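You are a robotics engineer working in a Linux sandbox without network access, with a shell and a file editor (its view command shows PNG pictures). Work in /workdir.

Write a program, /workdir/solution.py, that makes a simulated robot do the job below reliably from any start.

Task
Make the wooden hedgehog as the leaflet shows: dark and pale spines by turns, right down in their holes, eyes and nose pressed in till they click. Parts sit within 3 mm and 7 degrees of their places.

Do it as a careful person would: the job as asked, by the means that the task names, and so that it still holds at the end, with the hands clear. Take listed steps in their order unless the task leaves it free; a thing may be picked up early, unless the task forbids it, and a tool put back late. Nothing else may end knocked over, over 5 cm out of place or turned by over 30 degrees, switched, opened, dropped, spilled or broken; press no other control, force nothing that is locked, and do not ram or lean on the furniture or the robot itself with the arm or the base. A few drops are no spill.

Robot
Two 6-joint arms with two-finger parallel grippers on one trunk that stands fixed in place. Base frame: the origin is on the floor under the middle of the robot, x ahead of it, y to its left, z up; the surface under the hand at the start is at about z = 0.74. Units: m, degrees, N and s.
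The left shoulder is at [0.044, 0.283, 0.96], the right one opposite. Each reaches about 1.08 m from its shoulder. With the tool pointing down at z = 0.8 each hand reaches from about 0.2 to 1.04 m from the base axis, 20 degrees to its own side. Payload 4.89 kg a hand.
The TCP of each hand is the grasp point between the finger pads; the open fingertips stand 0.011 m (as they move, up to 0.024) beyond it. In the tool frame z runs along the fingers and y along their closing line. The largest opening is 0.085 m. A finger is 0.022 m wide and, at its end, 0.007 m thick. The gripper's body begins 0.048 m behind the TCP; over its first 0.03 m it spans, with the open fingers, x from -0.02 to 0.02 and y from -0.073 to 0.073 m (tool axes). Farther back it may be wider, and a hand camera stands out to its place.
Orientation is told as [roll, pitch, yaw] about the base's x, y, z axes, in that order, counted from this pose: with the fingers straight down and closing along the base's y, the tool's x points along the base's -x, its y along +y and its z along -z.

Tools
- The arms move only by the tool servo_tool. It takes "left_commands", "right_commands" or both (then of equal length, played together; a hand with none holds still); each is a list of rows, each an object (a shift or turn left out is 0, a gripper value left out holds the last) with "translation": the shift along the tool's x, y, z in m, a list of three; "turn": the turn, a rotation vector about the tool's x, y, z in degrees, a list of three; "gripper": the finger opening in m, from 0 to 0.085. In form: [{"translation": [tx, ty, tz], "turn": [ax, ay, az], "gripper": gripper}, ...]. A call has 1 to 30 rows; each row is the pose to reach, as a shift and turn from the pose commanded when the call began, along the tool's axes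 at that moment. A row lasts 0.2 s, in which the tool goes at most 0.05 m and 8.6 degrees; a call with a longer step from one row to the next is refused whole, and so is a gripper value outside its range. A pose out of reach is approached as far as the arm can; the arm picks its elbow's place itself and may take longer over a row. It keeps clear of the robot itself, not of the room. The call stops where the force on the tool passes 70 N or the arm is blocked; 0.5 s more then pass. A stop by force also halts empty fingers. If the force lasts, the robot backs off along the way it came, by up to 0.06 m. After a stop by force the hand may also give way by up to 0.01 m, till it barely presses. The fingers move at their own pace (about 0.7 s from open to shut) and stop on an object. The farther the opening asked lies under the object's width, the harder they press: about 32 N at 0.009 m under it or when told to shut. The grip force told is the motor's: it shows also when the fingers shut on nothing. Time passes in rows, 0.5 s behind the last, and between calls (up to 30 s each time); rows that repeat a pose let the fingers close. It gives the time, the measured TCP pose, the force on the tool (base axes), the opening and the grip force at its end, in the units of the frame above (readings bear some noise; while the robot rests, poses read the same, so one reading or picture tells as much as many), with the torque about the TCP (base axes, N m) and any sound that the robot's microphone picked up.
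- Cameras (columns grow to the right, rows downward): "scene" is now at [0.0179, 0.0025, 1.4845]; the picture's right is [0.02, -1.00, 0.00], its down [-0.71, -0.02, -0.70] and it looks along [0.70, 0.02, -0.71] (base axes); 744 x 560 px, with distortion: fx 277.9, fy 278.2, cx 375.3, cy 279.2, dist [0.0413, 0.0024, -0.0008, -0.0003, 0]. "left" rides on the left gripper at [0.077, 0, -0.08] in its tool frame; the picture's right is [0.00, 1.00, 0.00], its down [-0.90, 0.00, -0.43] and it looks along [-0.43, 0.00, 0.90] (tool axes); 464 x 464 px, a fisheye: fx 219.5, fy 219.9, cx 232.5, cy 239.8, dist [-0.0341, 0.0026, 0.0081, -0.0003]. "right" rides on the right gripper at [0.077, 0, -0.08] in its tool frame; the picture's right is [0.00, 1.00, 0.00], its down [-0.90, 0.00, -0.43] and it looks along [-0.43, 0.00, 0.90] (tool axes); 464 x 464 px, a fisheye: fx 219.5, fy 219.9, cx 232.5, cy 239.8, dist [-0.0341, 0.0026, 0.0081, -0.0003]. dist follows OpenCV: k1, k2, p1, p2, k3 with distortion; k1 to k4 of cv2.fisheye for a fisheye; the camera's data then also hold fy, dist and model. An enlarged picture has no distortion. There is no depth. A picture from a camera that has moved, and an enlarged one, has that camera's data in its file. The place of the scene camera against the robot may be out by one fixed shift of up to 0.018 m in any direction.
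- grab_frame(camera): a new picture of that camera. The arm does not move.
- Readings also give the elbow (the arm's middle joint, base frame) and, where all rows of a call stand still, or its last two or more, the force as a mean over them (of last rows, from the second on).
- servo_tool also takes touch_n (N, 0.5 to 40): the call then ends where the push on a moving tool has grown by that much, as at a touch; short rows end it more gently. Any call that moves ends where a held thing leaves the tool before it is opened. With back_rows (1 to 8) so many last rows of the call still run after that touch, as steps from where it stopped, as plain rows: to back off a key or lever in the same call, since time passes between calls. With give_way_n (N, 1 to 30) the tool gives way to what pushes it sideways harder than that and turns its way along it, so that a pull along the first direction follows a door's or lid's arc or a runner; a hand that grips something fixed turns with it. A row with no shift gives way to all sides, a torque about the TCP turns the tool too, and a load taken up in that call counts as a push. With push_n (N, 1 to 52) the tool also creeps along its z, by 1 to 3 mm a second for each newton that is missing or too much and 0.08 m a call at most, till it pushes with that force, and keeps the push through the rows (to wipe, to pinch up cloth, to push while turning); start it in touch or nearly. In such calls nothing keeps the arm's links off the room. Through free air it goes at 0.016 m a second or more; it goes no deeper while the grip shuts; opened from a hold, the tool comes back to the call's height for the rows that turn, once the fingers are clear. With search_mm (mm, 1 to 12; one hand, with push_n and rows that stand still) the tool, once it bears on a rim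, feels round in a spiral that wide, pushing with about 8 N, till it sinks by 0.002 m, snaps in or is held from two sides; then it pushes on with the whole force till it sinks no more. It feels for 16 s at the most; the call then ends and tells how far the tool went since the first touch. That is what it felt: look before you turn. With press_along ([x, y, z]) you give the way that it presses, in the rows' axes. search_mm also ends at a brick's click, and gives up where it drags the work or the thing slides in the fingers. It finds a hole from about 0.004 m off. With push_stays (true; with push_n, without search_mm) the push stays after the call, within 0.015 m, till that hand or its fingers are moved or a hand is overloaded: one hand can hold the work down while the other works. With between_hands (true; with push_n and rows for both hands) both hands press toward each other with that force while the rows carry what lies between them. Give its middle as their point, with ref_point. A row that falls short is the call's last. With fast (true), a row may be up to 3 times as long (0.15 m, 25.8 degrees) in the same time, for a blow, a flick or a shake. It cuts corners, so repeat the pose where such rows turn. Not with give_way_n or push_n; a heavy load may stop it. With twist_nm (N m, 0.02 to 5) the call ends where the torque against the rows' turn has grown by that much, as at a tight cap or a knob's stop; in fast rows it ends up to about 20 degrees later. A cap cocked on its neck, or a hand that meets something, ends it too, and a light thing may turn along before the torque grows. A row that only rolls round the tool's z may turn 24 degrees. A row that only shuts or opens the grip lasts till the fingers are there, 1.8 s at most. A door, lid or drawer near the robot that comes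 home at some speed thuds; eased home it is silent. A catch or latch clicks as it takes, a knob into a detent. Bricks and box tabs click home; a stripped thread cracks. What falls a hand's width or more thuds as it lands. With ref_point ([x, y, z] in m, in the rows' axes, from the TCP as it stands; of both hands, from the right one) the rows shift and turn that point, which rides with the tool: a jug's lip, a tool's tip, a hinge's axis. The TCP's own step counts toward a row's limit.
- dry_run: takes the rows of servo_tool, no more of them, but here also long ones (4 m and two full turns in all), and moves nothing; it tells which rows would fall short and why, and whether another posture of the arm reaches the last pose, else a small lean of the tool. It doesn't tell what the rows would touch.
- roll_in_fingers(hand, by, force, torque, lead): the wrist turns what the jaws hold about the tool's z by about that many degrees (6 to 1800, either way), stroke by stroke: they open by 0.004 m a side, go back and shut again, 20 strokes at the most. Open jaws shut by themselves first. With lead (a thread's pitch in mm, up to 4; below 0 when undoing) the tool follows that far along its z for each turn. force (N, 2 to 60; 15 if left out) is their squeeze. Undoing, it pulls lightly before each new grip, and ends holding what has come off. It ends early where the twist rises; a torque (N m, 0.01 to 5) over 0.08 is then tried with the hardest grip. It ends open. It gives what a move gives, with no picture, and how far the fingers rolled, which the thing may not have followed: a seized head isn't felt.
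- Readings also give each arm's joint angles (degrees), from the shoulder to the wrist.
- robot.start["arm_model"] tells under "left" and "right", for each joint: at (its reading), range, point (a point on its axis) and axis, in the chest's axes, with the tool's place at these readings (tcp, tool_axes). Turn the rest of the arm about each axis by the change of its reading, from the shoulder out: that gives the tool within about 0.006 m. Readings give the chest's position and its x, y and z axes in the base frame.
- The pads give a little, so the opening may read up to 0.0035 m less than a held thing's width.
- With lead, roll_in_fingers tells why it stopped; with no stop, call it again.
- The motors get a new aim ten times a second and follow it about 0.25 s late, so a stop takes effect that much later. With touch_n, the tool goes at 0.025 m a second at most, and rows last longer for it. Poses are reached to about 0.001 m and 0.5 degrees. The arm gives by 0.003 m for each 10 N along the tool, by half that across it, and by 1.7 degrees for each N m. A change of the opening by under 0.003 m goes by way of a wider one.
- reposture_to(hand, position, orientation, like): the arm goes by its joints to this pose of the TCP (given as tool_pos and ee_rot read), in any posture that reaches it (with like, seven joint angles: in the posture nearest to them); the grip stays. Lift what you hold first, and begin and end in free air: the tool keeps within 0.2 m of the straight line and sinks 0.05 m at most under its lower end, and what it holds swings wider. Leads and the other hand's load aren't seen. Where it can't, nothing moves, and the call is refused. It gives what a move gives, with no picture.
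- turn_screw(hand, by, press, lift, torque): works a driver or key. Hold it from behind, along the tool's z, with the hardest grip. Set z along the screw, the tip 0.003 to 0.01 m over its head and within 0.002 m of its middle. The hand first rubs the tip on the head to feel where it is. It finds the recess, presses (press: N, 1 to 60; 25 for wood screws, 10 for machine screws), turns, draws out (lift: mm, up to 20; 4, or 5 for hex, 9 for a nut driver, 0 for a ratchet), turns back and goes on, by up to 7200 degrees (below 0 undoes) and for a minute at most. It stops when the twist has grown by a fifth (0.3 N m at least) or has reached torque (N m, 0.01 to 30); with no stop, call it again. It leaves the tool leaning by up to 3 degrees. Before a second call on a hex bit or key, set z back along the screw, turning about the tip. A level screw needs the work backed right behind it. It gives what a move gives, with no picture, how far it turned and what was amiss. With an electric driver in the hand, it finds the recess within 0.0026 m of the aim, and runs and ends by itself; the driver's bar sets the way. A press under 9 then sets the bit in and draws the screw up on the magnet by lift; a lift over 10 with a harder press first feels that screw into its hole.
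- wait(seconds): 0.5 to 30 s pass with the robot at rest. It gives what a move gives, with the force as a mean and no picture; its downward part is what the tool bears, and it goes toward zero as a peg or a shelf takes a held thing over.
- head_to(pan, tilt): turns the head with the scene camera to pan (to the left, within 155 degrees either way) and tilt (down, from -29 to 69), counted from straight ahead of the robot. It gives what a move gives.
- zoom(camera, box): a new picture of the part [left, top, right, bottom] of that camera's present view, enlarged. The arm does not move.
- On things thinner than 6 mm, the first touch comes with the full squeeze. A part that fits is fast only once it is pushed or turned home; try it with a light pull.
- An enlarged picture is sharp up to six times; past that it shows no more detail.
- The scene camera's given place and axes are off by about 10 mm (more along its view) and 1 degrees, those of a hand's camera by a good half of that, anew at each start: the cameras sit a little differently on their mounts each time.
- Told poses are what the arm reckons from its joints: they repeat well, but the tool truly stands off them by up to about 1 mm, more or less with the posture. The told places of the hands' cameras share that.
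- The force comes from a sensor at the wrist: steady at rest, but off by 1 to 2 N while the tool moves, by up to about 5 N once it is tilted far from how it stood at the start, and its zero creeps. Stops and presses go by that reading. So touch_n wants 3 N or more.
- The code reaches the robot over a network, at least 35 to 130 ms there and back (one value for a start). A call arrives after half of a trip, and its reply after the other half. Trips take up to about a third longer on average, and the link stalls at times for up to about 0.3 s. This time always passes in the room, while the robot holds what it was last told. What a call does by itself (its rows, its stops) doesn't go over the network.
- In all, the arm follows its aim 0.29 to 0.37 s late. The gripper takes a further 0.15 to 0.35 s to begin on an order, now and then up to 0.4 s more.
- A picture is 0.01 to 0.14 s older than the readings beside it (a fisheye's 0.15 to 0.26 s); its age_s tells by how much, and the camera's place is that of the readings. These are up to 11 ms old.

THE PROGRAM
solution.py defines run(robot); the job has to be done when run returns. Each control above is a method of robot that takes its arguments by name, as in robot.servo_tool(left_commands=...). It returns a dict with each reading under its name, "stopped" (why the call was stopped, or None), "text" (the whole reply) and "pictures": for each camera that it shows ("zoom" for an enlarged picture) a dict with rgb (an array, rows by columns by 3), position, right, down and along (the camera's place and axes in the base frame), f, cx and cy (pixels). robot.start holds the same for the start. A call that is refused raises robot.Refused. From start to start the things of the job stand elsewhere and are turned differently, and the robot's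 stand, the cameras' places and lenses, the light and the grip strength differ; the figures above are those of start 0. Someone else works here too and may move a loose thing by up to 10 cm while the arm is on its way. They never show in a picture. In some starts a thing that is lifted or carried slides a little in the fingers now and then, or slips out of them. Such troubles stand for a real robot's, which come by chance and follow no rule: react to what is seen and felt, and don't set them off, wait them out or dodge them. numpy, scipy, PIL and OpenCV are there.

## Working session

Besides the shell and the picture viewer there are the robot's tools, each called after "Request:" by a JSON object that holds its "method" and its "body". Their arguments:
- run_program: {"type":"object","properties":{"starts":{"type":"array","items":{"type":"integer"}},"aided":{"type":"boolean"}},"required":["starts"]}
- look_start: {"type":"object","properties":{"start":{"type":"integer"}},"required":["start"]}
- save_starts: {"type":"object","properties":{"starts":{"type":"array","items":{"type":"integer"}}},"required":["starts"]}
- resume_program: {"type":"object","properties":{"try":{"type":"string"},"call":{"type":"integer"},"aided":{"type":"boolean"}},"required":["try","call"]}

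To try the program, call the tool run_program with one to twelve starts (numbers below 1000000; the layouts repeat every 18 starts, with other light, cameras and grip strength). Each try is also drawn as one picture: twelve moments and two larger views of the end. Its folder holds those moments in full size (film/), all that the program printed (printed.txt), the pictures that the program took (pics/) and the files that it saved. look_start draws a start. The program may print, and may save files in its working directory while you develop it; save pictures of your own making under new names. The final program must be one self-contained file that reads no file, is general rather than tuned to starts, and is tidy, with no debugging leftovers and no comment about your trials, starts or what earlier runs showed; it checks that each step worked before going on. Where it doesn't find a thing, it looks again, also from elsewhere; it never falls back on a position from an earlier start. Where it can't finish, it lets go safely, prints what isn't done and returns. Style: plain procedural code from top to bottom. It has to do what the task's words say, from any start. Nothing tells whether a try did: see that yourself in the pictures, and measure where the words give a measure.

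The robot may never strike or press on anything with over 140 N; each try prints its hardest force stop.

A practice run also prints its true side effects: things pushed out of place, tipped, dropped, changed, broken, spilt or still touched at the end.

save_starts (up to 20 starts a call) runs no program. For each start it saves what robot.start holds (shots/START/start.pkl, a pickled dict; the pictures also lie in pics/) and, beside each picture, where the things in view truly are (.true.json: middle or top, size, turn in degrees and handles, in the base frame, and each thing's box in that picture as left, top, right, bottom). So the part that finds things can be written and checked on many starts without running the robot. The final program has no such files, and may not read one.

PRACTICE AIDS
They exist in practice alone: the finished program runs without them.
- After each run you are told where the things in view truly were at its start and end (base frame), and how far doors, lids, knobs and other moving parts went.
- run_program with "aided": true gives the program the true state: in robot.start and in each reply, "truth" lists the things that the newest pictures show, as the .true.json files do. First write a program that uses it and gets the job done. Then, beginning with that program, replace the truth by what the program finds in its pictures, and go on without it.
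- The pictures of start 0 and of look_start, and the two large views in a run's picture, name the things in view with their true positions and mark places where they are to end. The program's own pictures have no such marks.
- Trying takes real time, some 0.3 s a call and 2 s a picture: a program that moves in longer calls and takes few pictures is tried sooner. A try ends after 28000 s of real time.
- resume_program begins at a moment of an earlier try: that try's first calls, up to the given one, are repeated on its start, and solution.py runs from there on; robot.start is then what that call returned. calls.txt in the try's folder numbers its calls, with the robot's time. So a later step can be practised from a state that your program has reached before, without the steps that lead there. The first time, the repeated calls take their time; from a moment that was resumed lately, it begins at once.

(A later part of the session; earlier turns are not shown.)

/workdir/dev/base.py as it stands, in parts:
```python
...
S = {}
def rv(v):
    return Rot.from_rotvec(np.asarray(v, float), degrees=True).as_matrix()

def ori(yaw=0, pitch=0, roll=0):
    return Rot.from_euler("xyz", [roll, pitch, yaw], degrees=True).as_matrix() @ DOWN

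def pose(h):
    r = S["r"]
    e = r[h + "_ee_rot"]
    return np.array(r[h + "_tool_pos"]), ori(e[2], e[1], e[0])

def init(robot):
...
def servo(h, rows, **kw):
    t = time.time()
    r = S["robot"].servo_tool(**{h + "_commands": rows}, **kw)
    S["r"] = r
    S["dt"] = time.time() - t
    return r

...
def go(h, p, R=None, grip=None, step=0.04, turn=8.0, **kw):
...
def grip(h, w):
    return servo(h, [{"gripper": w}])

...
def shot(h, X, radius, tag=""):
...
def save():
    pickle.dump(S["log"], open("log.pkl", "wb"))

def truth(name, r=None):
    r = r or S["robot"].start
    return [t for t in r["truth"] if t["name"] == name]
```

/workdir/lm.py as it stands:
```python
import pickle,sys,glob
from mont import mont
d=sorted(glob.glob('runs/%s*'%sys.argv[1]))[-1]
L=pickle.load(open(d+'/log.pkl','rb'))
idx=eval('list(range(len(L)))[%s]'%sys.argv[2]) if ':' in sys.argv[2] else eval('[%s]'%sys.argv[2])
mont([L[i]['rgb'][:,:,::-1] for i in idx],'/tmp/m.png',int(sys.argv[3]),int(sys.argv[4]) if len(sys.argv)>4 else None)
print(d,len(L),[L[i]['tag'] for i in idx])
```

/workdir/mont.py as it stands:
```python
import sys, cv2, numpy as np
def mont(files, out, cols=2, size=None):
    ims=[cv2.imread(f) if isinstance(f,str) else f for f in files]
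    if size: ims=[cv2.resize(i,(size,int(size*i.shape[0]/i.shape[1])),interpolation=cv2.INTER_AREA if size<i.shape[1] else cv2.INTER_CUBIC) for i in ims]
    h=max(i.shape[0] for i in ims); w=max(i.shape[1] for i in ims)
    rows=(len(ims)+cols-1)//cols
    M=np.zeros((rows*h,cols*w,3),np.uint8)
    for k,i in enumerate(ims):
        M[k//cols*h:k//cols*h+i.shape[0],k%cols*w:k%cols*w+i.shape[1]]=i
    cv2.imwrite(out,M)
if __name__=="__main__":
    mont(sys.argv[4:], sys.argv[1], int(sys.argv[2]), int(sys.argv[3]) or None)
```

Request:
{"method": "run_program", "body": {"starts": [12], "aided": true}}

```text
start 12: the program ran to its end; ended at 113 s after 92 calls; force stops 0; side effects: none; picture: runs/005_start12/film.png
truly, at the start (base frame, m): hedgehog body middle [0.744, 0.011, 0.77], turned 6.0 degrees; walnut spine middle [0.74, 0.195, 0.782], turned -90.0 degrees; maple spine middle [0.74, -0.175, 0.782], turned -90.0 degrees; walnut spine middle [0.74, 0.155, 0.782], turned -90.0 degrees; maple spine middle [0.74, -0.215, 0.782], turned -90.0 degrees; walnut spine middle [0.782, 0.195, 0.782], turned -90.0 degrees; maple spine middle [0.782, -0.175, 0.782], turned -90.0 degrees; walnut spine middle [0.782, 0.155, 0.782], turned -90.0 degrees; maple spine middle [0.782, -0.215, 0.782], turned -90.0 degrees; walnut spine middle [0.824, 0.195, 0.782], turned -90.0 degrees; maple spine middle [0.824, -0.175, 0.782], turned -90.0 degrees; walnut spine middle [0.824, 0.155, 0.782], turned -90.0 degrees; maple spine middle [0.824, -0.215, 0.782], turned -90.0 degrees; glass eye middle [0.601, 0.194, 0.75], turned 54.0 degrees; glass eye middle [0.646, 0.172, 0.75], turned -153.0 degrees; glass nose middle [0.716, -0.085, 0.752], turned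 -150.0 degrees
truly, at the end (base frame, m): hedgehog body middle [0.744, 0.011, 0.77], turned 6.0 degrees; walnut spine middle [0.731, 0.04, 0.816], turned -82.0 degrees; maple spine middle [0.74, -0.175, 0.782], turned -90.0 degrees; walnut spine middle [0.765, 0.013, 0.823], turned -84.0 degrees; maple spine middle [0.74, -0.215, 0.782], turned -90.0 degrees; walnut spine middle [0.782, 0.195, 0.782], turned -90.0 degrees; maple spine middle [0.782, -0.175, 0.782], turned -90.0 degrees; walnut spine middle [0.788, 0.049, 0.812], turned -81.0 degrees; maple spine middle [0.782, -0.215, 0.782], turned -90.0 degrees; walnut spine middle [0.824, 0.195, 0.782], turned -90.0 degrees; maple spine middle [0.824, -0.175, 0.782], turned -90.0 degrees; walnut spine middle [0.824, 0.155, 0.782], turned -90.0 degrees; maple spine middle [0.824, -0.215, 0.782], turned -90.0 degrees; glass nose middle [0.716, -0.085, 0.752], turned -150.0 degrees; leaflet middle [0.972, -0.035, 0.873], turned -90.0 degrees; bog oak bowl middle [0.692, -0.314, 0.78], turned -94.0 degrees
foot off [0.0574 0.4215 0.9121] [ 0.3453 -0.1677 -0.9913] 0.0107 []
foot off [0.1647 0.3325 1.015 ] [ 0.2014 -0.2884 -2.6956] 0.0107 []
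foot off [0.3949 0.4637 3.2218] [ 0.5337 -0.2461 -0.1861] 0.0107 []
foot off [0.1829 0.3435 4.1165] [ 0.1595 -0.4869 -0.2958] 0.0107 []
foot off [0.2666 0.2547 5.1191] [ 0.1177 -0.0891 -0.297 ] 0.0107 []
foot off [0.3425 0.2653 6.0214] [-0.0759 -0.11   -0.5021] 0.0107 []
     hedgehog body [0.744, 0.011, 0.77] 6.0 0 [0.74, 0.8]
     walnut spine [0.765, 0.013, 0.823] -84.0 2 [0.785, 0.862]
spine t=66.4 [0.7397, 0.1968, 0.8038] [0.3, 0.1, 0.0] F [0.4, -0.1, 0.5] w 0.0107 []
over t=71.2 [0.7241, 0.0487, 0.8524] [-14.6, -11.8, 7.5] F [0.0, 0.6, 0.6] w 0.0107 []
foot off [ 1.3334 -0.3918 -6.3614]
touch t=74.1 [0.7261, 0.0475, 0.8459] [-14.0, -11.9, 7.4] F [0.2, 1.7, 1.3] w 0.0107 ["stopped in row 10 (left hand): the force on the tool changed by as much as was asked; the commanded pose now lies on the row's line, as far along as t"]
foot off [0.801  0.476  0.5243] [-0.6774  1.3143 -1.56  ] 0.0107 []
foot off [0.8576 0.6616 0.8602] [-0.793   0.9589 -2.6042] 0.0107 []
foot off [1.0683 0.3479 2.4805] [-1.3235  2.3161 -1.7816] 0.0107 []
foot off [1.242  0.2118 3.2118] [-0.5931  0.8549 -1.3555] 0.0107 []
foot off [1.3603 0.3422 4.6292] [-0.3476  0.8144 -0.7655] 0.0107 []
foot off [1.4833 0.4875 5.1982] [-0.4906  0.4123 -0.6319] 0.0107 []
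     hedgehog body [0.744, 0.011, 0.77] 6.0 0 [0.74, 0.8]
     walnut spine [0.731, 0.041, 0.817] -84.0 23 [0.778, 0.855]
spine t=90.7 [0.7827, 0.1558, 0.8042] [0.6, -0.2, 0.0] F [0.0, 0.1, 0.2] w 0.0107 []
over t=95.3 [0.7976, 0.0628, 0.8501] [-16.6, 14.1, 3.8] F [0.1, -0.7, 0.5] w 0.0107 []
foot off [-0.6885  1.1427 -6.1151]
touch t=100.5 [0.7932, 0.0564, 0.832] [-16.6, 14.1, 4.3] F [1.3, -1.3, 1.3] w 0.0107 ["stopped in row 22 (left hand): the force on the tool changed by as much as was asked; the commanded pose now lies on the row's line, as far along as t"]
foot off [-0.5664  0.4343 13.5696] [-0.8531 -1.7675 -1.1038] 0.0107 []
foot off [-0.5337  0.4458 13.5485] [ 0.6792 -1.8775 -2.8184] 0.0107 []
foot off [-0.7516  0.446  13.5987] [ 1.5688 -1.8234 -4.5347] 0.0107 []
foot off [-0.7568  0.326  13.5775] [ 0.2874 -1.1402 -7.1118] 0.0107 []
foot off [-0.6601  0.3395 13.5989] [ 0.5954 -1.0317 -7.1702] 0.0107 []
foot off [-0.6845  0.3667 13.692 ] [ 0.52   -1.4662 -8.8893] 0.0107 []
     hedgehog body [0.744, 0.011, 0.77] 6.0 0 [0.74, 0.8]
     walnut spine [0.788, 0.049, 0.812] -81.0 24 [0.774, 0.85]
```

```bash
cd /workdir; head -c 4200 runs/005*/printed.txt; python3 lm.py 005 0: 6 300
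```

```text
eye t=8.2 [0.64, 0.1714, 0.7749] [-0.3, 0.0, 6.0] F [0.3, 0.2, 0.5] w 0.0113 []
over t=12.6 [0.6988, 0.0195, 0.816] [-0.1, -0.3, 6.0] F [0.0, -0.2, 0.3] w 0.0113 []
     hedgehog body [0.744, 0.011, 0.77] 6.0 0 [0.74, 0.8]
     glass eye [0.704, 0.02, 0.791] -153.0 2 [0.781, 0.802]
touch t=15.6 [0.6988, 0.0195, 0.8092] [-0.1, -0.2, 6.0] F [0.0, -0.9, 0.7] w 0.0113 ["stopped in row 11 (left hand): the force on the tool changed by as much as was asked; the commanded pose now lies on the row's line, as far along as t"]
     hedgehog body [0.744, 0.011, 0.77] 6.0 0 [0.74, 0.8]
     glass eye [0.704, 0.02, 0.785] -153.0 2 [0.774, 0.795]
     hedgehog body [0.744, 0.011, 0.77] 6.0 0 [0.74, 0.8]
     glass eye [0.704, 0.019, 0.779] -160.0 0 [0.769, 0.789]
touch t=24.4 [0.7001, 0.0205, 0.8106] [-0.1, -0.2, 6.0] F [0.2, 0.2, 0.9] w 0.0 ['heard: snap', "stopped in row 15 (left hand): the force on the tool changed by as much as was asked; the commanded pose now lies on the row's line, as far along as t"]
press t=25.8 [0.7001, 0.0205, 0.8104] [-0.1, -0.3, 6.0] F [0.1, 0.3, 2.7] w 0.0 []
press t=27.2 [0.7002, 0.0205, 0.8103] [-0.1, -0.3, 6.0] F [-0.2, 0.3, 4.9] w 0.0 []
press t=28.6 [0.7002, 0.0205, 0.8103] [-0.1, -0.3, 6.0] F [-0.2, 0.6, 4.6] w 0.0 []
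press t=30.0 [0.7004, 0.0202, 0.8102] [0.4, 0.0, 6.0] F [-1.0, 0.4, 6.7] w 0.0 []
press t=31.4 [0.7004, 0.0203, 0.8102] [0.3, -0.1, 6.0] F [-1.8, 0.5, 8.9] w 0.0 []
press t=32.8 [0.7005, 0.0202, 0.8101] [0.3, -0.2, 6.0] F [-2.3, 1.0, 10.9] w 0.0 []
press t=34.2 [0.7006, 0.0204, 0.8101] [0.2, -0.2, 6.0] F [-2.5, -0.4, 12.5] w 0.0 []
     hedgehog body [0.744, 0.011, 0.77] 6.0 0 [0.74, 0.8]
     glass eye [0.704, 0.019, 0.777] -160.0 1 [0.767, 0.787]
     hedgehog body [0.744, 0.011, 0.77] 6.0 0 [0.74, 0.8]
     glass eye [0.704, 0.019, 0.777] -160.0 0 [0.768, 0.787]
spine t=41.6 [0.7396, 0.1558, 0.8035] [0.1, 0.0, 0.0] F [0.5, 0.1, 0.2] w 0.0107 []
over t=46.4 [0.7666, 0.0152, 0.8653] [0.0, 1.7, 6.0] F [0.1, -0.2, 0.6] w 0.0107 []
foot off [ 0.0418  0.5092 -6.6877]
touch t=49.5 [0.7665, 0.0151, 0.8577] [0.0, 1.8, 6.0] F [-0.3, -0.2, 1.0] w 0.0107 ["stopped in row 11 (left hand): the force on the tool changed by as much as was asked; the commanded pose now lies on the row's line, as far along as t"]
foot off [0.0574 0.4215 0.9121] [ 0.3453 -0.1677 -0.9913] 0.0107 []
foot off [0.1647 0.3325 1.015 ] [ 0.2014 -0.2884 -2.6956] 0.0107 []
foot off [0.3949 0.4637 3.2218] [ 0.5337 -0.2461 -0.1861] 0.0107 []
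foot off [0.1829 0.3435 4.1165] [ 0.1595 -0.4869 -0.2958] 0.0107 []
foot off [0.2666 0.2547 5.1191] [ 0.1177 -0.0891 -0.297 ] 0.0107 []
foot off [0.3425 0.2653 6.0214] [-0.0759 -0.11   -0.5021] 0.0107 []
     hedgehog body [0.744, 0.011, 0.77] 6.0 0 [0.74, 0.8]
     walnut spine [0.765, 0.013, 0.823] -84.0 2 [0.785, 0.862]
spine t=66.4 [0.7397, 0.1968, 0.8038] [0.3, 0.1, 0.0] F [0.4, -0.1, 0.5] w 0.0107 []
over t=71.2 [0.7241, 0.0487, 0.8524] [-14.6, -11.8, 7.5] F [0.0, 0.6, 0.6] w 0.0107 []
foot off [ 1.3334 -0.3918 -6.3614]
touch t=74.1 [0.7261, 0.0475, 0.8459] [-14.0, -11.9, 7.4] F [0.2, 1.7, 1.3] w 0.0107 ["stopped in row 10 (left hand): the force on the tool changed by as much as was asked; the commanded pose now lies on the row's line, as far along as t"]
foot off [0.801  0.476  0.5243] [-0.6774  1.3143 -1.56  ] 0.0107 []
foot off [0.8576 0.6616 0.8602] [-0.793   0.9589 -2.6042] 0.0107 []
foot off [1.0683 0.3479 2.4805] [-1.3235  2.3161 -1.7816] 0.0107 []
foot off [1.242  0.2118 3.2118] [-0.5931  0.8549 -1.3555] 0.0107 []
foot off [1.3603 0.3422 4.6292] [-0.3476  0.8144 -0.7655] 0.0107 []
foot off [1.4833 0.4875 5.1982] [-0.4906  0.4123 -0.6319] 0.0107 []
     hedgehog body [0.744, 0.011, 0.77] 6.0 0 [0.74, 0.8]
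     walnut spine [0.731, 0.041, 0.817] -84.0 23 [0.778, 0.855]
spine t=90.7 [0.7827, 0.1558, 0.8042] [0.6, -0.2, 0.0] F [0.0, 0.1, 0.2] w 0.0107 []
over t=95.3 [0.7976, 0.0628, 0.8501] [-16.6, 14.1, 3.8] F [0.1, -0.7, 0.5] w 0.0107 []
foot off [-0.6885  1.1427 -6.1151]
touch t=100.5 [0.7932, 0.0564, 0.832] [-16.6, 14.1, 4.3] F [1.3, -1.3, 1.3] w 0.0107 ["stopped in row 22 (left hand): the force on the tool changed by as much as was asked; the commanded pose now lies on the row's runs/005_start12 22 ['eye', 'eye', 'eye', 'eye', 'eye', 'eye', 'eye', 'eye', 'eye', 'eye', 'sp', 'sp', 'sp', 'sp', 'sp', 'sp', 'sp', 'sp', 'sp', 'sp', 'sp', 'sp']
```

View /tmp/m.png

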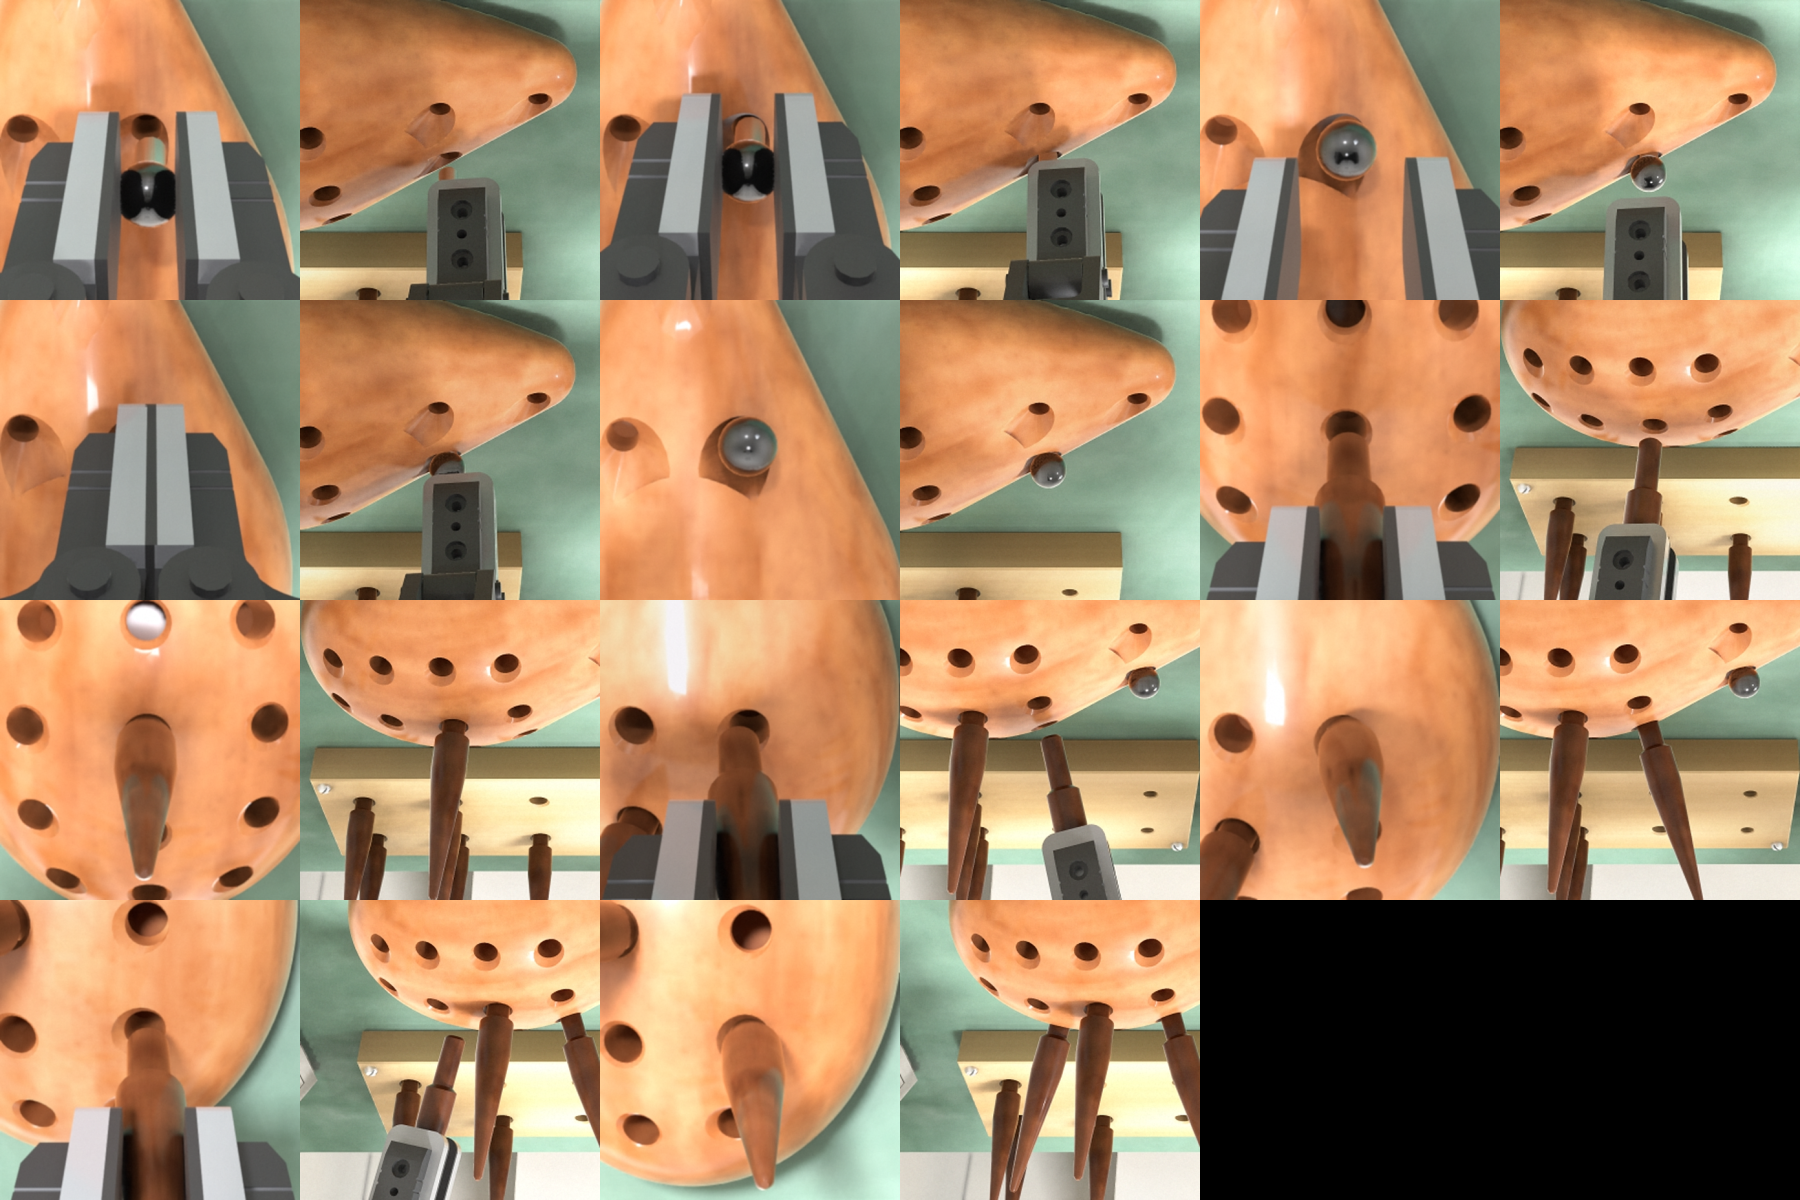

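```bash
cd /workdir; python3 - <<'EOF'
import pickle
for s in (0,5,13,15):
    st=pickle.load(open(f'/workdir/shots/{s}/start.pkl','rb'))
    print(s,st['left_joint angles'],st['left_ee_rot'],st['right_joint angles'],[ (round(st['pictures'][c]['f']),st['pictures'][c]['rgb'].shape) for c in ('scene','left')])
EOF
cat > dev/e4.py <<'EOF'
def show(h, tag=""):
    r = S["r"]
    extra = [l[:150] for l in r["text"].split("\n") if not l.startswith(("left_", "right_", "time", "chest", "head")) and "joints allow" not in l]
    print(tag, "t=%.1f" % r["time"], r[h + "_tool_pos"], r[h + "_ee_rot"], "F", r[h + "_ft_force"], "w", r[h + "_grip_width"], r[h+"_grasp_force"], extra)
def tr(z):
    for t in z["truth"]:
        if "body" in t["name"] or "leaflet" in t["name"]: print("    ", t)
def run(robot):
    init(robot)
    h = "right"
    go("left", [0.55, 0.4, 1.05])
    t = truth("hedgehog body")[0]
    B = np.array(t["centre"]); B[2] = 0.74; yaw = t["yaw"]
    gx, gz = (-0.03, 0.008) if abs(yaw) < 10 else (-0.03, 0.023)
    G = np.array([gx, 0, gz + 0.019])
    p = B + rv([0,0,yaw]) @ G
    R = ori(yaw)
    go(h, p + [0,0,0.12], R, grip=0.08)
    go(h, p, R); show(h, "down")
    grip(h, 0.05); show(h, "grip")
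    tr(shot(h, B, 0.1))
    go(h, p + [0,0,0.004], R); show(h, "lift")
    tr(shot(h, B, 0.1))
    T = np.array([0.70, 0.0, 0.744])
    go(h, T + rv([0,0,yaw]) @ G, R, step=0.01); show(h, "moved")
    p0, R0 = pose(h)
    rows = []
    for a in np.linspace(0, 170, 26)[1:]:
        rows.append({"translation": (R0.T @ (T + rv([0,0,yaw+a]) @ G - p0)).tolist(), "turn": (R0.T @ [0,0,a]).tolist()})
    servo(h, rows); show(h, "turned")
    tr(shot(h, T, 0.1))
    go(h, pose(h)[0] - [0,0,0.004]); show(h, "set")
    grip(h, 0.08)
    go(h, pose(h)[0] + [0,0,0.13])
    tr(shot(h, T, 0.1))
    save()
EOF
cat dev/base.py dev/e4.py > solution.py
```

```text
0 [6.6, 14.5, 0.0, 89.3, 104.0, 90.0, 6.8] [-0.1, -0.2, 0.2] [-8.6, 8.4, 0.0, 98.6, 107.2, 90.1, -8.6] [(278, (560, 744, 3)), (220, (464, 464, 3))]
5 [-5.6, 12.3, 0.0, 91.1, 103.4, 90.0, -5.6] [0.0, 0.0, 0.0] [13.1, 5.3, 0.0, 99.9, 105.3, 90.0, 13.1] [(279, (560, 744, 3)), (220, (464, 464, 3))]
13 [0.4, 22.2, 0.0, 82.5, 104.9, 90.0, 0.3] [0.0, -0.1, -0.1] [-5.1, -4.0, 0.0, 100.1, 96.1, 90.0, -5.1] [(339, (560, 744, 3)), (220, (464, 464, 3))]
15 [-49.8, -16.5, 0.0, 122.2, 105.7, 90.0, -49.7] [0.0, 0.0, 0.0] [-7.0, 15.1, 0.0, 88.7, 103.9, 90.2, -7.0] [(319, (560, 744, 3)), (220, (464, 464, 3))]
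```

Request:
{"method": "run_program", "body": {"starts": [12,11], "aided": true}}

```text
start 12: the program ran to its end; ended at 21 s after 14 calls; force stops 0; side effects: none; picture: runs/006_start12/film.png
truly, at the start (base frame, m): hedgehog body middle [0.744, 0.011, 0.77], turned 6.0 degrees; walnut spine middle [0.74, 0.195, 0.782], turned -90.0 degrees; maple spine middle [0.74, -0.175, 0.782], turned -90.0 degrees; walnut spine middle [0.74, 0.155, 0.782], turned -90.0 degrees; maple spine middle [0.74, -0.215, 0.782], turned -90.0 degrees; walnut spine middle [0.782, 0.195, 0.782], turned -90.0 degrees; maple spine middle [0.782, -0.175, 0.782], turned -90.0 degrees; walnut spine middle [0.782, 0.155, 0.782], turned -90.0 degrees; maple spine middle [0.782, -0.215, 0.782], turned -90.0 degrees; walnut spine middle [0.824, 0.195, 0.782], turned -90.0 degrees; maple spine middle [0.824, -0.175, 0.782], turned -90.0 degrees; walnut spine middle [0.824, 0.155, 0.782], turned -90.0 degrees; maple spine middle [0.824, -0.215, 0.782], turned -90.0 degrees; glass eye middle [0.601, 0.194, 0.75], turned 54.0 degrees; glass eye middle [0.646, 0.172, 0.75], turned -153.0 degrees; glass nose middle [0.716, -0.085, 0.752], turned -150.0 degrees
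truly, at the end (base frame, m): hedgehog body middle [0.788, 0.057, 0.77], turned -25.0 degrees; walnut spine middle [0.74, 0.195, 0.782], turned -90.0 degrees; maple spine middle [0.74, -0.175, 0.782], turned -90.0 degrees; walnut spine middle [0.74, 0.155, 0.782], turned -90.0 degrees; maple spine middle [0.74, -0.215, 0.782], turned -90.0 degrees; walnut spine middle [0.782, 0.195, 0.782], turned -90.0 degrees; maple spine middle [0.782, -0.175, 0.782], turned -90.0 degrees; walnut spine middle [0.782, 0.155, 0.782], turned -90.0 degrees; maple spine middle [0.782, -0.215, 0.782], turned -90.0 degrees; walnut spine middle [0.824, 0.195, 0.782], turned -90.0 degrees; maple spine middle [0.824, -0.175, 0.782], turned -90.0 degrees; walnut spine middle [0.824, 0.155, 0.782], turned -90.0 degrees; maple spine middle [0.824, -0.215, 0.782], turned -90.0 degrees; glass eye middle [0.601, 0.194, 0.75], turned 54.0 degrees; glass eye middle [0.646, 0.172, 0.75], turned -153.0 degrees; glass nose middle [0.716, -0.085, 0.752], turned -150.0 degrees
down t=6.2 [0.7149, 0.0081, 0.7666] [0.0, -0.1, 6.0] F [-0.1, 0.2, 0.4] w 0.0803 0.2 []
grip t=7.8 [0.7141, 0.0081, 0.7678] [0.0, -0.1, 6.0] F [-2.8, -0.5, 3.4] w 0.0525 8.5 []
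     {'name': 'hedgehog body', 'centre': [0.768, 0.014, 0.77], 'size': [0.163, 0.098, 0.06], 'yaw': 6.0, 'tilt': 0, 'foot_top_z': [0.74, 0.8]}
lift t=8.9 [0.7152, 0.0068, 0.769] [0.0, -0.1, 6.0] F [-0.7, 0.3, -1.2] w 0.0508 2.8 []
     {'name': 'hedgehog body', 'centre': [0.771, 0.013, 0.77], 'size': [0.163, 0.098, 0.06], 'yaw': 7.0, 'tilt': 0, 'foot_top_z': [0.74, 0.801]}
moved t=10.1 [0.7096, 0.0058, 0.7703] [0.0, -0.1, 6.0] F [0.2, -0.1, 0.2] w 0.0499 0.0 ['stopped in row 3 (right hand): the held thing left the tool; the commanded pose is now the measured one']
turned t=15.9 [0.73, -0.0017, 0.7717] [-0.3, 0.1, 176.2] F [-0.1, -2.6, 2.5] w 0.0499 0.1 []
     {'name': 'hedgehog body', 'centre': [0.785, 0.049, 0.77], 'size': [0.163, 0.098, 0.06], 'yaw': -18.0, 'tilt': 0, 'foot_top_z': [0.74, 0.8]}
set t=17.0 [0.7297, -0.0015, 0.7706] [-0.6, 0.2, 176.3] F [-2.2, -2.4, 6.4] w 0.0505 0.1 []
     {'name': 'hedgehog body', 'centre': [0.788, 0.057, 0.77], 'size': [0.163, 0.098, 0.06], 'yaw': -25.0, 'tilt': 0, 'foot_top_z': [0.74, 0.8]}

start 11: the program ran to its end; ended at 22 s after 14 calls; force stops 0; side effects: none; picture: runs/006_start11/film.png
truly, at the start (base frame, m): hedgehog body middle [0.723, 0.004, 0.77], turned -32.0 degrees; walnut spine middle [0.74, 0.195, 0.782], turned -90.0 degrees; maple spine middle [0.74, -0.175, 0.782], turned -90.0 degrees; walnut spine middle [0.74, 0.155, 0.782], turned -90.0 degrees; maple spine middle [0.74, -0.215, 0.782], turned -90.0 degrees; walnut spine middle [0.782, 0.195, 0.782], turned -90.0 degrees; maple spine middle [0.782, -0.175, 0.782], turned -90.0 degrees; walnut spine middle [0.782, 0.155, 0.782], turned -90.0 degrees; maple spine middle [0.782, -0.215, 0.782], turned -90.0 degrees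; walnut spine middle [0.824, 0.195, 0.782], turned -90.0 degrees; maple spine middle [0.824, -0.175, 0.782], turned -90.0 degrees; walnut spine middle [0.824, 0.155, 0.782], turned -90.0 degrees; maple spine middle [0.824, -0.215, 0.782], turned -90.0 degrees; glass eye middle [0.623, 0.226, 0.75], turned 8.0 degrees; glass eye middle [0.676, 0.273, 0.75], turned 118.0 degrees; glass nose middle [0.628, -0.117, 0.752], turned -32.0 degrees
truly, at the end (base frame, m): hedgehog body middle [0.789, 0.039, 0.77], turned -38.0 degrees; walnut spine middle [0.74, 0.195, 0.782], turned -90.0 degrees; maple spine middle [0.74, -0.175, 0.782], turned -90.0 degrees; walnut spine middle [0.74, 0.155, 0.782], turned -90.0 degrees; maple spine middle [0.74, -0.215, 0.782], turned -90.0 degrees; walnut spine middle [0.782, 0.195, 0.782], turned -90.0 degrees; maple spine middle [0.782, -0.175, 0.782], turned -90.0 degrees; walnut spine middle [0.782, 0.155, 0.782], turned -90.0 degrees; maple spine middle [0.782, -0.215, 0.782], turned -90.0 degrees; walnut spine middle [0.824, 0.195, 0.782], turned -90.0 degrees; maple spine middle [0.824, -0.175, 0.782], turned -90.0 degrees; walnut spine middle [0.824, 0.155, 0.782], turned -90.0 degrees; maple spine middle [0.824, -0.215, 0.782], turned -90.0 degrees; glass eye middle [0.623, 0.226, 0.75], turned 8.0 degrees; glass nose middle [0.628, -0.117, 0.752], turned -32.0 degrees; leaflet middle [0.982, 0.029, 0.873], turned -87.0 degrees
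down t=5.9 [0.6978, 0.0207, 0.7815] [0.4, 0.0, -32.2] F [0.2, 0.0, 0.3] w 0.0799 0.0 []
grip t=8.3 [0.6971, 0.0226, 0.7877] [0.6, -0.2, -32.1] F [-3.0, 3.7, 11.3] w 0.0541 19.4 []
     {'name': 'hedgehog body', 'centre': [0.735, 0.0, 0.77], 'size': [0.163, 0.098, 0.06], 'yaw': -31.0, 'tilt': 0, 'foot_top_z': [0.74, 0.8]}
lift t=9.4 [0.6973, 0.0224, 0.7878] [0.6, 0.2, -32.0] F [-4.6, 9.8, 14.5] w 0.0541 19.0 []
     {'name': 'hedgehog body', 'centre': [0.735, 0.0, 0.77], 'size': [0.163, 0.098, 0.06], 'yaw': -31.0, 'tilt': 0, 'foot_top_z': [0.74, 0.8]}
moved t=11.0 [0.6838, 0.0143, 0.7812] [-0.2, -0.1, -31.8] F [-0.7, -0.3, -0.6] w 0.049 0.5 ['stopped in row 3 (right hand): the held thing left the tool; the commanded pose is now the measured one']
turned t=16.8 [0.7221, -0.0204, 0.7874] [-0.6, 0.1, 138.1] F [-0.5, -2.9, 3.3] w 0.05 0.0 []
     {'name': 'hedgehog body', 'centre': [0.776, 0.028, 0.77], 'size': [0.163, 0.098, 0.06], 'yaw': -34.0, 'tilt': 0, 'foot_top_z': [0.74, 0.8]}
set t=17.9 [0.7215, -0.0201, 0.7831] [-0.4, 0.1, 138.3] F [-2.1, -1.0, 4.0] w 0.0503 0.1 []
     {'name': 'hedgehog body', 'centre': [0.789, 0.039, 0.77], 'size': [0.163, 0.098, 0.06], 'yaw': -38.0, 'tilt': 0, 'foot_top_z': [0.74, 0.8]}
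```

```bash
cd /workdir; cat > dev/e5.py <<'EOF'
def rel(h, tag):
    p, R = pose(h)
    z = shot(h, p - R[:,0]*0.03, 0.1)
    t = [t for t in z["truth"] if "body" in t["name"]][0]
    yaw = S["r"][h+"_ee_rot"][2]
    print(tag, t["centre"], t["yaw"], t["tilt"], "tool yaw", yaw, "fork in body", (rv([0,0,-t["yaw"]]) @ (p - t["centre"]))[:2]*1e3, S["r"][h+"_ft_force"], S["r"]["stopped"])
def run(robot):
    init(robot)
    h = "right"
    go("left", [0.55, 0.4, 1.05])
    t = truth("hedgehog body")[0]
    B = np.array(t["centre"]); B[2] = 0.74; yaw = t["yaw"]
    G = np.array([-0.055, 0, 0.008 + 0.022])
    p = B + rv([0,0,yaw]) @ G
    R = ori(yaw)
    go(h, p + [0,0,0.12], R, grip=0.066)
    go(h, p, R)
    grip(h, 0.053); rel(h, "in")
    piv = np.array([0.025,0,0]); C = B + rv([0,0,yaw]) @ piv
    for k in range(4):
        p0, R0 = pose(h)
        rows = []
        for a in np.linspace(0, -35, 9)[1:]:
            rows.append({"translation": (R0.T @ (C + rv([0,0,yaw+a]) @ (G-piv) - p0)).tolist(), "turn": (R0.T @ [0,0,a]).tolist()})
        yaw -= 35
        servo(h, rows); rel(h, "turned")
    for k in range(2):
        go(h, pose(h)[0] + rv([0,0,yaw]) @ [0.025,0,0], step=0.004); rel(h, "pushed")
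    grip(h, 0.07)
    go(h, pose(h)[0] + [0,0,0.13])
    # carry a spine about and watch how it sits
    go(h, [0.7,-0.15,0.95], ori(0), grip=0.025)
    for sp in ([0.74,-0.175,0.744],[0.74,-0.215,0.744],[0.782,-0.215,0.744]):
        sp = np.array(sp)
        go(h, sp + [0,0,0.16], ori(0), grip=0.025)
        go(h, sp + [0,0,0.06], ori(0)); grip(h, 0)
        for q in (sp + [0,0,0.17], [0.75,0,0.93], sp + [0,0,0.17]):
            go(h, q, ori(0))
            p, R = pose(h)
            z = shot(h, p + R[:,2]*0.03, 0.05)
            print([((R.T@(t["centre"]-p)*1e3).round(), t["tilt"]) for t in z["truth"] if t["centre"][2]>0.8 and "spine" in t["name"]], S["r"][h+"_grip_width"], S["r"][h+"_grasp_force"], S["r"]["stopped"])
        go(h, sp + [0,0,0.085], ori(0))
        go(h, sp + [0,0,0.06], ori(0), touch_n=8); print("back", pose(h)[0])
        grip(h, 0.02)
        go(h, sp + [0,0,0.16], ori(0))
EOF
cat dev/base.py dev/e5.py > solution.py
```

```text
(no output)
```

Request:
{"method": "run_program", "body": {"starts": [12,11,30,29], "aided": true}}

```text
start 12: the program crashed; ended at 8 s after 5 calls; force stops 0; side effects: wj hog is still touched; picture: runs/007_start12/film.png
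truly, at the start (base frame, m): hedgehog body middle [0.744, 0.011, 0.77], turned 6.0 degrees; walnut spine middle [0.74, 0.195, 0.782], turned -90.0 degrees; maple spine middle [0.74, -0.175, 0.782], turned -90.0 degrees; walnut spine middle [0.74, 0.155, 0.782], turned -90.0 degrees; maple spine middle [0.74, -0.215, 0.782], turned -90.0 degrees; walnut spine middle [0.782, 0.195, 0.782], turned -90.0 degrees; maple spine middle [0.782, -0.175, 0.782], turned -90.0 degrees; walnut spine middle [0.782, 0.155, 0.782], turned -90.0 degrees; maple spine middle [0.782, -0.215, 0.782], turned -90.0 degrees; walnut spine middle [0.824, 0.195, 0.782], turned -90.0 degrees; maple spine middle [0.824, -0.175, 0.782], turned -90.0 degrees; walnut spine middle [0.824, 0.155, 0.782], turned -90.0 degrees; maple spine middle [0.824, -0.215, 0.782], turned -90.0 degrees; glass eye middle [0.601, 0.194, 0.75], turned 54.0 degrees; glass eye middle [0.646, 0.172, 0.75], turned -153.0 degrees; glass nose middle [0.716, -0.085, 0.752], turned -150.0 degrees
truly, at the end (base frame, m): hedgehog body middle [0.744, 0.011, 0.77], turned 6.0 degrees; walnut spine middle [0.74, 0.195, 0.782], turned -90.0 degrees; maple spine middle [0.74, -0.175, 0.782], turned -90.0 degrees; walnut spine middle [0.74, 0.155, 0.782], turned -90.0 degrees; maple spine middle [0.74, -0.215, 0.782], turned -90.0 degrees; walnut spine middle [0.782, 0.195, 0.782], turned -90.0 degrees; maple spine middle [0.782, -0.175, 0.782], turned -90.0 degrees; walnut spine middle [0.782, 0.155, 0.782], turned -90.0 degrees; maple spine middle [0.782, -0.215, 0.782], turned -90.0 degrees; walnut spine middle [0.824, 0.195, 0.782], turned -90.0 degrees; maple spine middle [0.824, -0.175, 0.782], turned -90.0 degrees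; walnut spine middle [0.824, 0.155, 0.782], turned -90.0 degrees; maple spine middle [0.824, -0.215, 0.782], turned -90.0 degrees; glass eye middle [0.601, 0.194, 0.75], turned 54.0 degrees; glass eye middle [0.646, 0.172, 0.75], turned -153.0 degrees; glass nose middle [0.716, -0.085, 0.752], turned -150.0 degrees
Traceback (most recent call last):
  File "solution.py", line 113, in run
    grip(h, 0.053); rel(h, "in")
                    ~~~^^^^^^^^^
  File "solution.py", line 98, in rel
    z = shot(h, p - R[:,0]*0.03, 0.1)
  File "solution.py", line 80, in shot
    r = S["robot"].zoom(camera=h, box=[int(round(b)) for b in box])
Refused: 486 is not a number from 0 to 464

start 11: the program crashed; ended at 8 s after 5 calls; force stops 0; side effects: none; picture: runs/007_start11/film.png
truly, at the start (base frame, m): hedgehog body middle [0.723, 0.004, 0.77], turned -32.0 degrees; walnut spine middle [0.74, 0.195, 0.782], turned -90.0 degrees; maple spine middle [0.74, -0.175, 0.782], turned -90.0 degrees; walnut spine middle [0.74, 0.155, 0.782], turned -90.0 degrees; maple spine middle [0.74, -0.215, 0.782], turned -90.0 degrees; walnut spine middle [0.782, 0.195, 0.782], turned -90.0 degrees; maple spine middle [0.782, -0.175, 0.782], turned -90.0 degrees; walnut spine middle [0.782, 0.155, 0.782], turned -90.0 degrees; maple spine middle [0.782, -0.215, 0.782], turned -90.0 degrees; walnut spine middle [0.824, 0.195, 0.782], turned -90.0 degrees; maple spine middle [0.824, -0.175, 0.782], turned -90.0 degrees; walnut spine middle [0.824, 0.155, 0.782], turned -90.0 degrees; maple spine middle [0.824, -0.215, 0.782], turned -90.0 degrees; glass eye middle [0.623, 0.226, 0.75], turned 8.0 degrees; glass eye middle [0.676, 0.273, 0.75], turned 118.0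 degrees; glass nose middle [0.628, -0.117, 0.752], turned -32.0 degrees
truly, at the end (base frame, m): hedgehog body middle [0.723, 0.004, 0.77], turned -32.0 degrees; walnut spine middle [0.74, 0.195, 0.782], turned -90.0 degrees; maple spine middle [0.74, -0.175, 0.782], turned -90.0 degrees; walnut spine middle [0.74, 0.155, 0.782], turned -90.0 degrees; maple spine middle [0.74, -0.215, 0.782], turned -90.0 degrees; walnut spine middle [0.782, 0.195, 0.782], turned -90.0 degrees; maple spine middle [0.782, -0.175, 0.782], turned -90.0 degrees; walnut spine middle [0.782, 0.155, 0.782], turned -90.0 degrees; maple spine middle [0.782, -0.215, 0.782], turned -90.0 degrees; walnut spine middle [0.824, 0.195, 0.782], turned -90.0 degrees; maple spine middle [0.824, -0.175, 0.782], turned -90.0 degrees; walnut spine middle [0.824, 0.155, 0.782], turned -90.0 degrees; maple spine middle [0.824, -0.215, 0.782], turned -90.0 degrees; glass eye middle [0.623, 0.226, 0.75], turned 8.0 degrees; glass eye middle [0.676, 0.273, 0.75], turned 118.0 degrees; glass nose middle [0.628, -0.117, 0.752], turned -32.0 degrees
Traceback (most recent call last):
  File "solution.py", line 113, in run
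    grip(h, 0.053); rel(h, "in")
                    ~~~^^^^^^^^^
  File "solution.py", line 98, in rel
    z = shot(h, p - R[:,0]*0.03, 0.1)
  File "solution.py", line 80, in shot
    r = S["robot"].zoom(camera=h, box=[int(round(b)) for b in box])
Refused: 486 is not a number from 0 to 464

start 30: the program crashed; ended at 7 s after 5 calls; force stops 0; side effects: wj hog is still touched; picture: runs/007_start30/film.png
truly, at the start (base frame, m): hedgehog body middle [0.744, 0.011, 0.77], turned 6.0 degrees; walnut spine middle [0.74, 0.195, 0.782], turned -90.0 degrees; maple spine middle [0.74, -0.175, 0.782], turned -90.0 degrees; walnut spine middle [0.74, 0.155, 0.782], turned -90.0 degrees; maple spine middle [0.74, -0.215, 0.782], turned -90.0 degrees; walnut spine middle [0.782, 0.195, 0.782], turned -90.0 degrees; maple spine middle [0.782, -0.175, 0.782], turned -90.0 degrees; walnut spine middle [0.782, 0.155, 0.782], turned -90.0 degrees; maple spine middle [0.782, -0.215, 0.782], turned -90.0 degrees; walnut spine middle [0.824, 0.195, 0.782], turned -90.0 degrees; maple spine middle [0.824, -0.175, 0.782], turned -90.0 degrees; walnut spine middle [0.824, 0.155, 0.782], turned -90.0 degrees; maple spine middle [0.824, -0.215, 0.782], turned -90.0 degrees; glass eye middle [0.601, 0.194, 0.75], turned 54.0 degrees; glass eye middle [0.646, 0.172, 0.75], turned -153.0 degrees; glass nose middle [0.716, -0.085, 0.752], turned -150.0 degrees
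truly, at the end (base frame, m): hedgehog body middle [0.744, 0.011, 0.77], turned 6.0 degrees; walnut spine middle [0.74, 0.195, 0.782], turned -90.0 degrees; maple spine middle [0.74, -0.175, 0.782], turned -90.0 degrees; walnut spine middle [0.74, 0.155, 0.782], turned -90.0 degrees; maple spine middle [0.74, -0.215, 0.782], turned -90.0 degrees; walnut spine middle [0.782, 0.195, 0.782], turned -90.0 degrees; maple spine middle [0.782, -0.175, 0.782], turned -90.0 degrees; walnut spine middle [0.782, 0.155, 0.782], turned -90.0 degrees; maple spine middle [0.782, -0.215, 0.782], turned -90.0 degrees; walnut spine middle [0.824, 0.195, 0.782], turned -90.0 degrees; maple spine middle [0.824, -0.175, 0.782], turned -90.0 degrees; walnut spine middle [0.824, 0.155, 0.782], turned -90.0 degrees; maple spine middle [0.824, -0.215, 0.782], turned -90.0 degrees; glass eye middle [0.601, 0.194, 0.75], turned 54.0 degrees; glass eye middle [0.646, 0.172, 0.75], turned -153.0 degrees; glass nose middle [0.716, -0.085, 0.752], turned -150.0 degrees
Traceback (most recent call last):
  File "solution.py", line 113, in run
    grip(h, 0.053); rel(h, "in")
                    ~~~^^^^^^^^^
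  File "solution.py", line 98, in rel
    z = shot(h, p - R[:,0]*0.03, 0.1)
  File "solution.py", line 80, in shot
    r = S["robot"].zoom(camera=h, box=[int(round(b)) for b in box])
Refused: 486 is not a number from 0 to 464

start 29: the program crashed; ended at 7 s after 5 calls; force stops 0; side effects: wj hog is still touched; picture: runs/007_start29/film.png
truly, at the start (base frame, m): hedgehog body middle [0.723, 0.004, 0.77], turned -32.0 degrees; walnut spine middle [0.74, 0.195, 0.782], turned -90.0 degrees; maple spine middle [0.74, -0.175, 0.782], turned -90.0 degrees; walnut spine middle [0.74, 0.155, 0.782], turned -90.0 degrees; maple spine middle [0.74, -0.215, 0.782], turned -90.0 degrees; walnut spine middle [0.782, 0.195, 0.782], turned -90.0 degrees; maple spine middle [0.782, -0.175, 0.782], turned -90.0 degrees; walnut spine middle [0.782, 0.155, 0.782], turned -90.0 degrees; maple spine middle [0.782, -0.215, 0.782], turned -90.0 degrees; walnut spine middle [0.824, 0.195, 0.782], turned -90.0 degrees; maple spine middle [0.824, -0.175, 0.782], turned -90.0 degrees; walnut spine middle [0.824, 0.155, 0.782], turned -90.0 degrees; maple spine middle [0.824, -0.215, 0.782], turned -90.0 degrees; glass eye middle [0.623, 0.226, 0.75], turned 8.0 degrees; glass eye middle [0.676, 0.273, 0.75], turned 118.0 degrees; glass nose middle [0.628, -0.117, 0.752], turned -32.0 degrees
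truly, at the end (base frame, m): hedgehog body middle [0.723, 0.004, 0.77], turned -32.0 degrees; walnut spine middle [0.74, 0.195, 0.782], turned -90.0 degrees; maple spine middle [0.74, -0.175, 0.782], turned -90.0 degrees; walnut spine middle [0.74, 0.155, 0.782], turned -90.0 degrees; maple spine middle [0.74, -0.215, 0.782], turned -90.0 degrees; walnut spine middle [0.782, 0.195, 0.782], turned -90.0 degrees; maple spine middle [0.782, -0.175, 0.782], turned -90.0 degrees; walnut spine middle [0.782, 0.155, 0.782], turned -90.0 degrees; maple spine middle [0.782, -0.215, 0.782], turned -90.0 degrees; walnut spine middle [0.824, 0.195, 0.782], turned -90.0 degrees; maple spine middle [0.824, -0.175, 0.782], turned -90.0 degrees; walnut spine middle [0.824, 0.155, 0.782], turned -90.0 degrees; maple spine middle [0.824, -0.215, 0.782], turned -90.0 degrees; glass eye middle [0.623, 0.226, 0.75], turned 8.0 degrees; glass nose middle [0.628, -0.117, 0.752], turned -32.0 degrees; leaflet middle [0.982, 0.029, 0.873], turned -87.0 degrees
Traceback (most recent call last):
  File "solution.py", line 113, in run
    grip(h, 0.053); rel(h, "in")
                    ~~~^^^^^^^^^
  File "solution.py", line 98, in rel
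    z = shot(h, p - R[:,0]*0.03, 0.1)
  File "solution.py", line 80, in shot
    r = S["robot"].zoom(camera=h, box=[int(round(b)) for b in box])
Refused: 486 is not a number from 0 to 464
```

```bash
cd /workdir; sed -i 's/box=\[int(round(b)) for b in box\]/box=[int(np.clip(round(b),0,464)) for b in box]/' dev/base.py; cat dev/base.py dev/e5.py > solution.py
```

```text
(no output)
```

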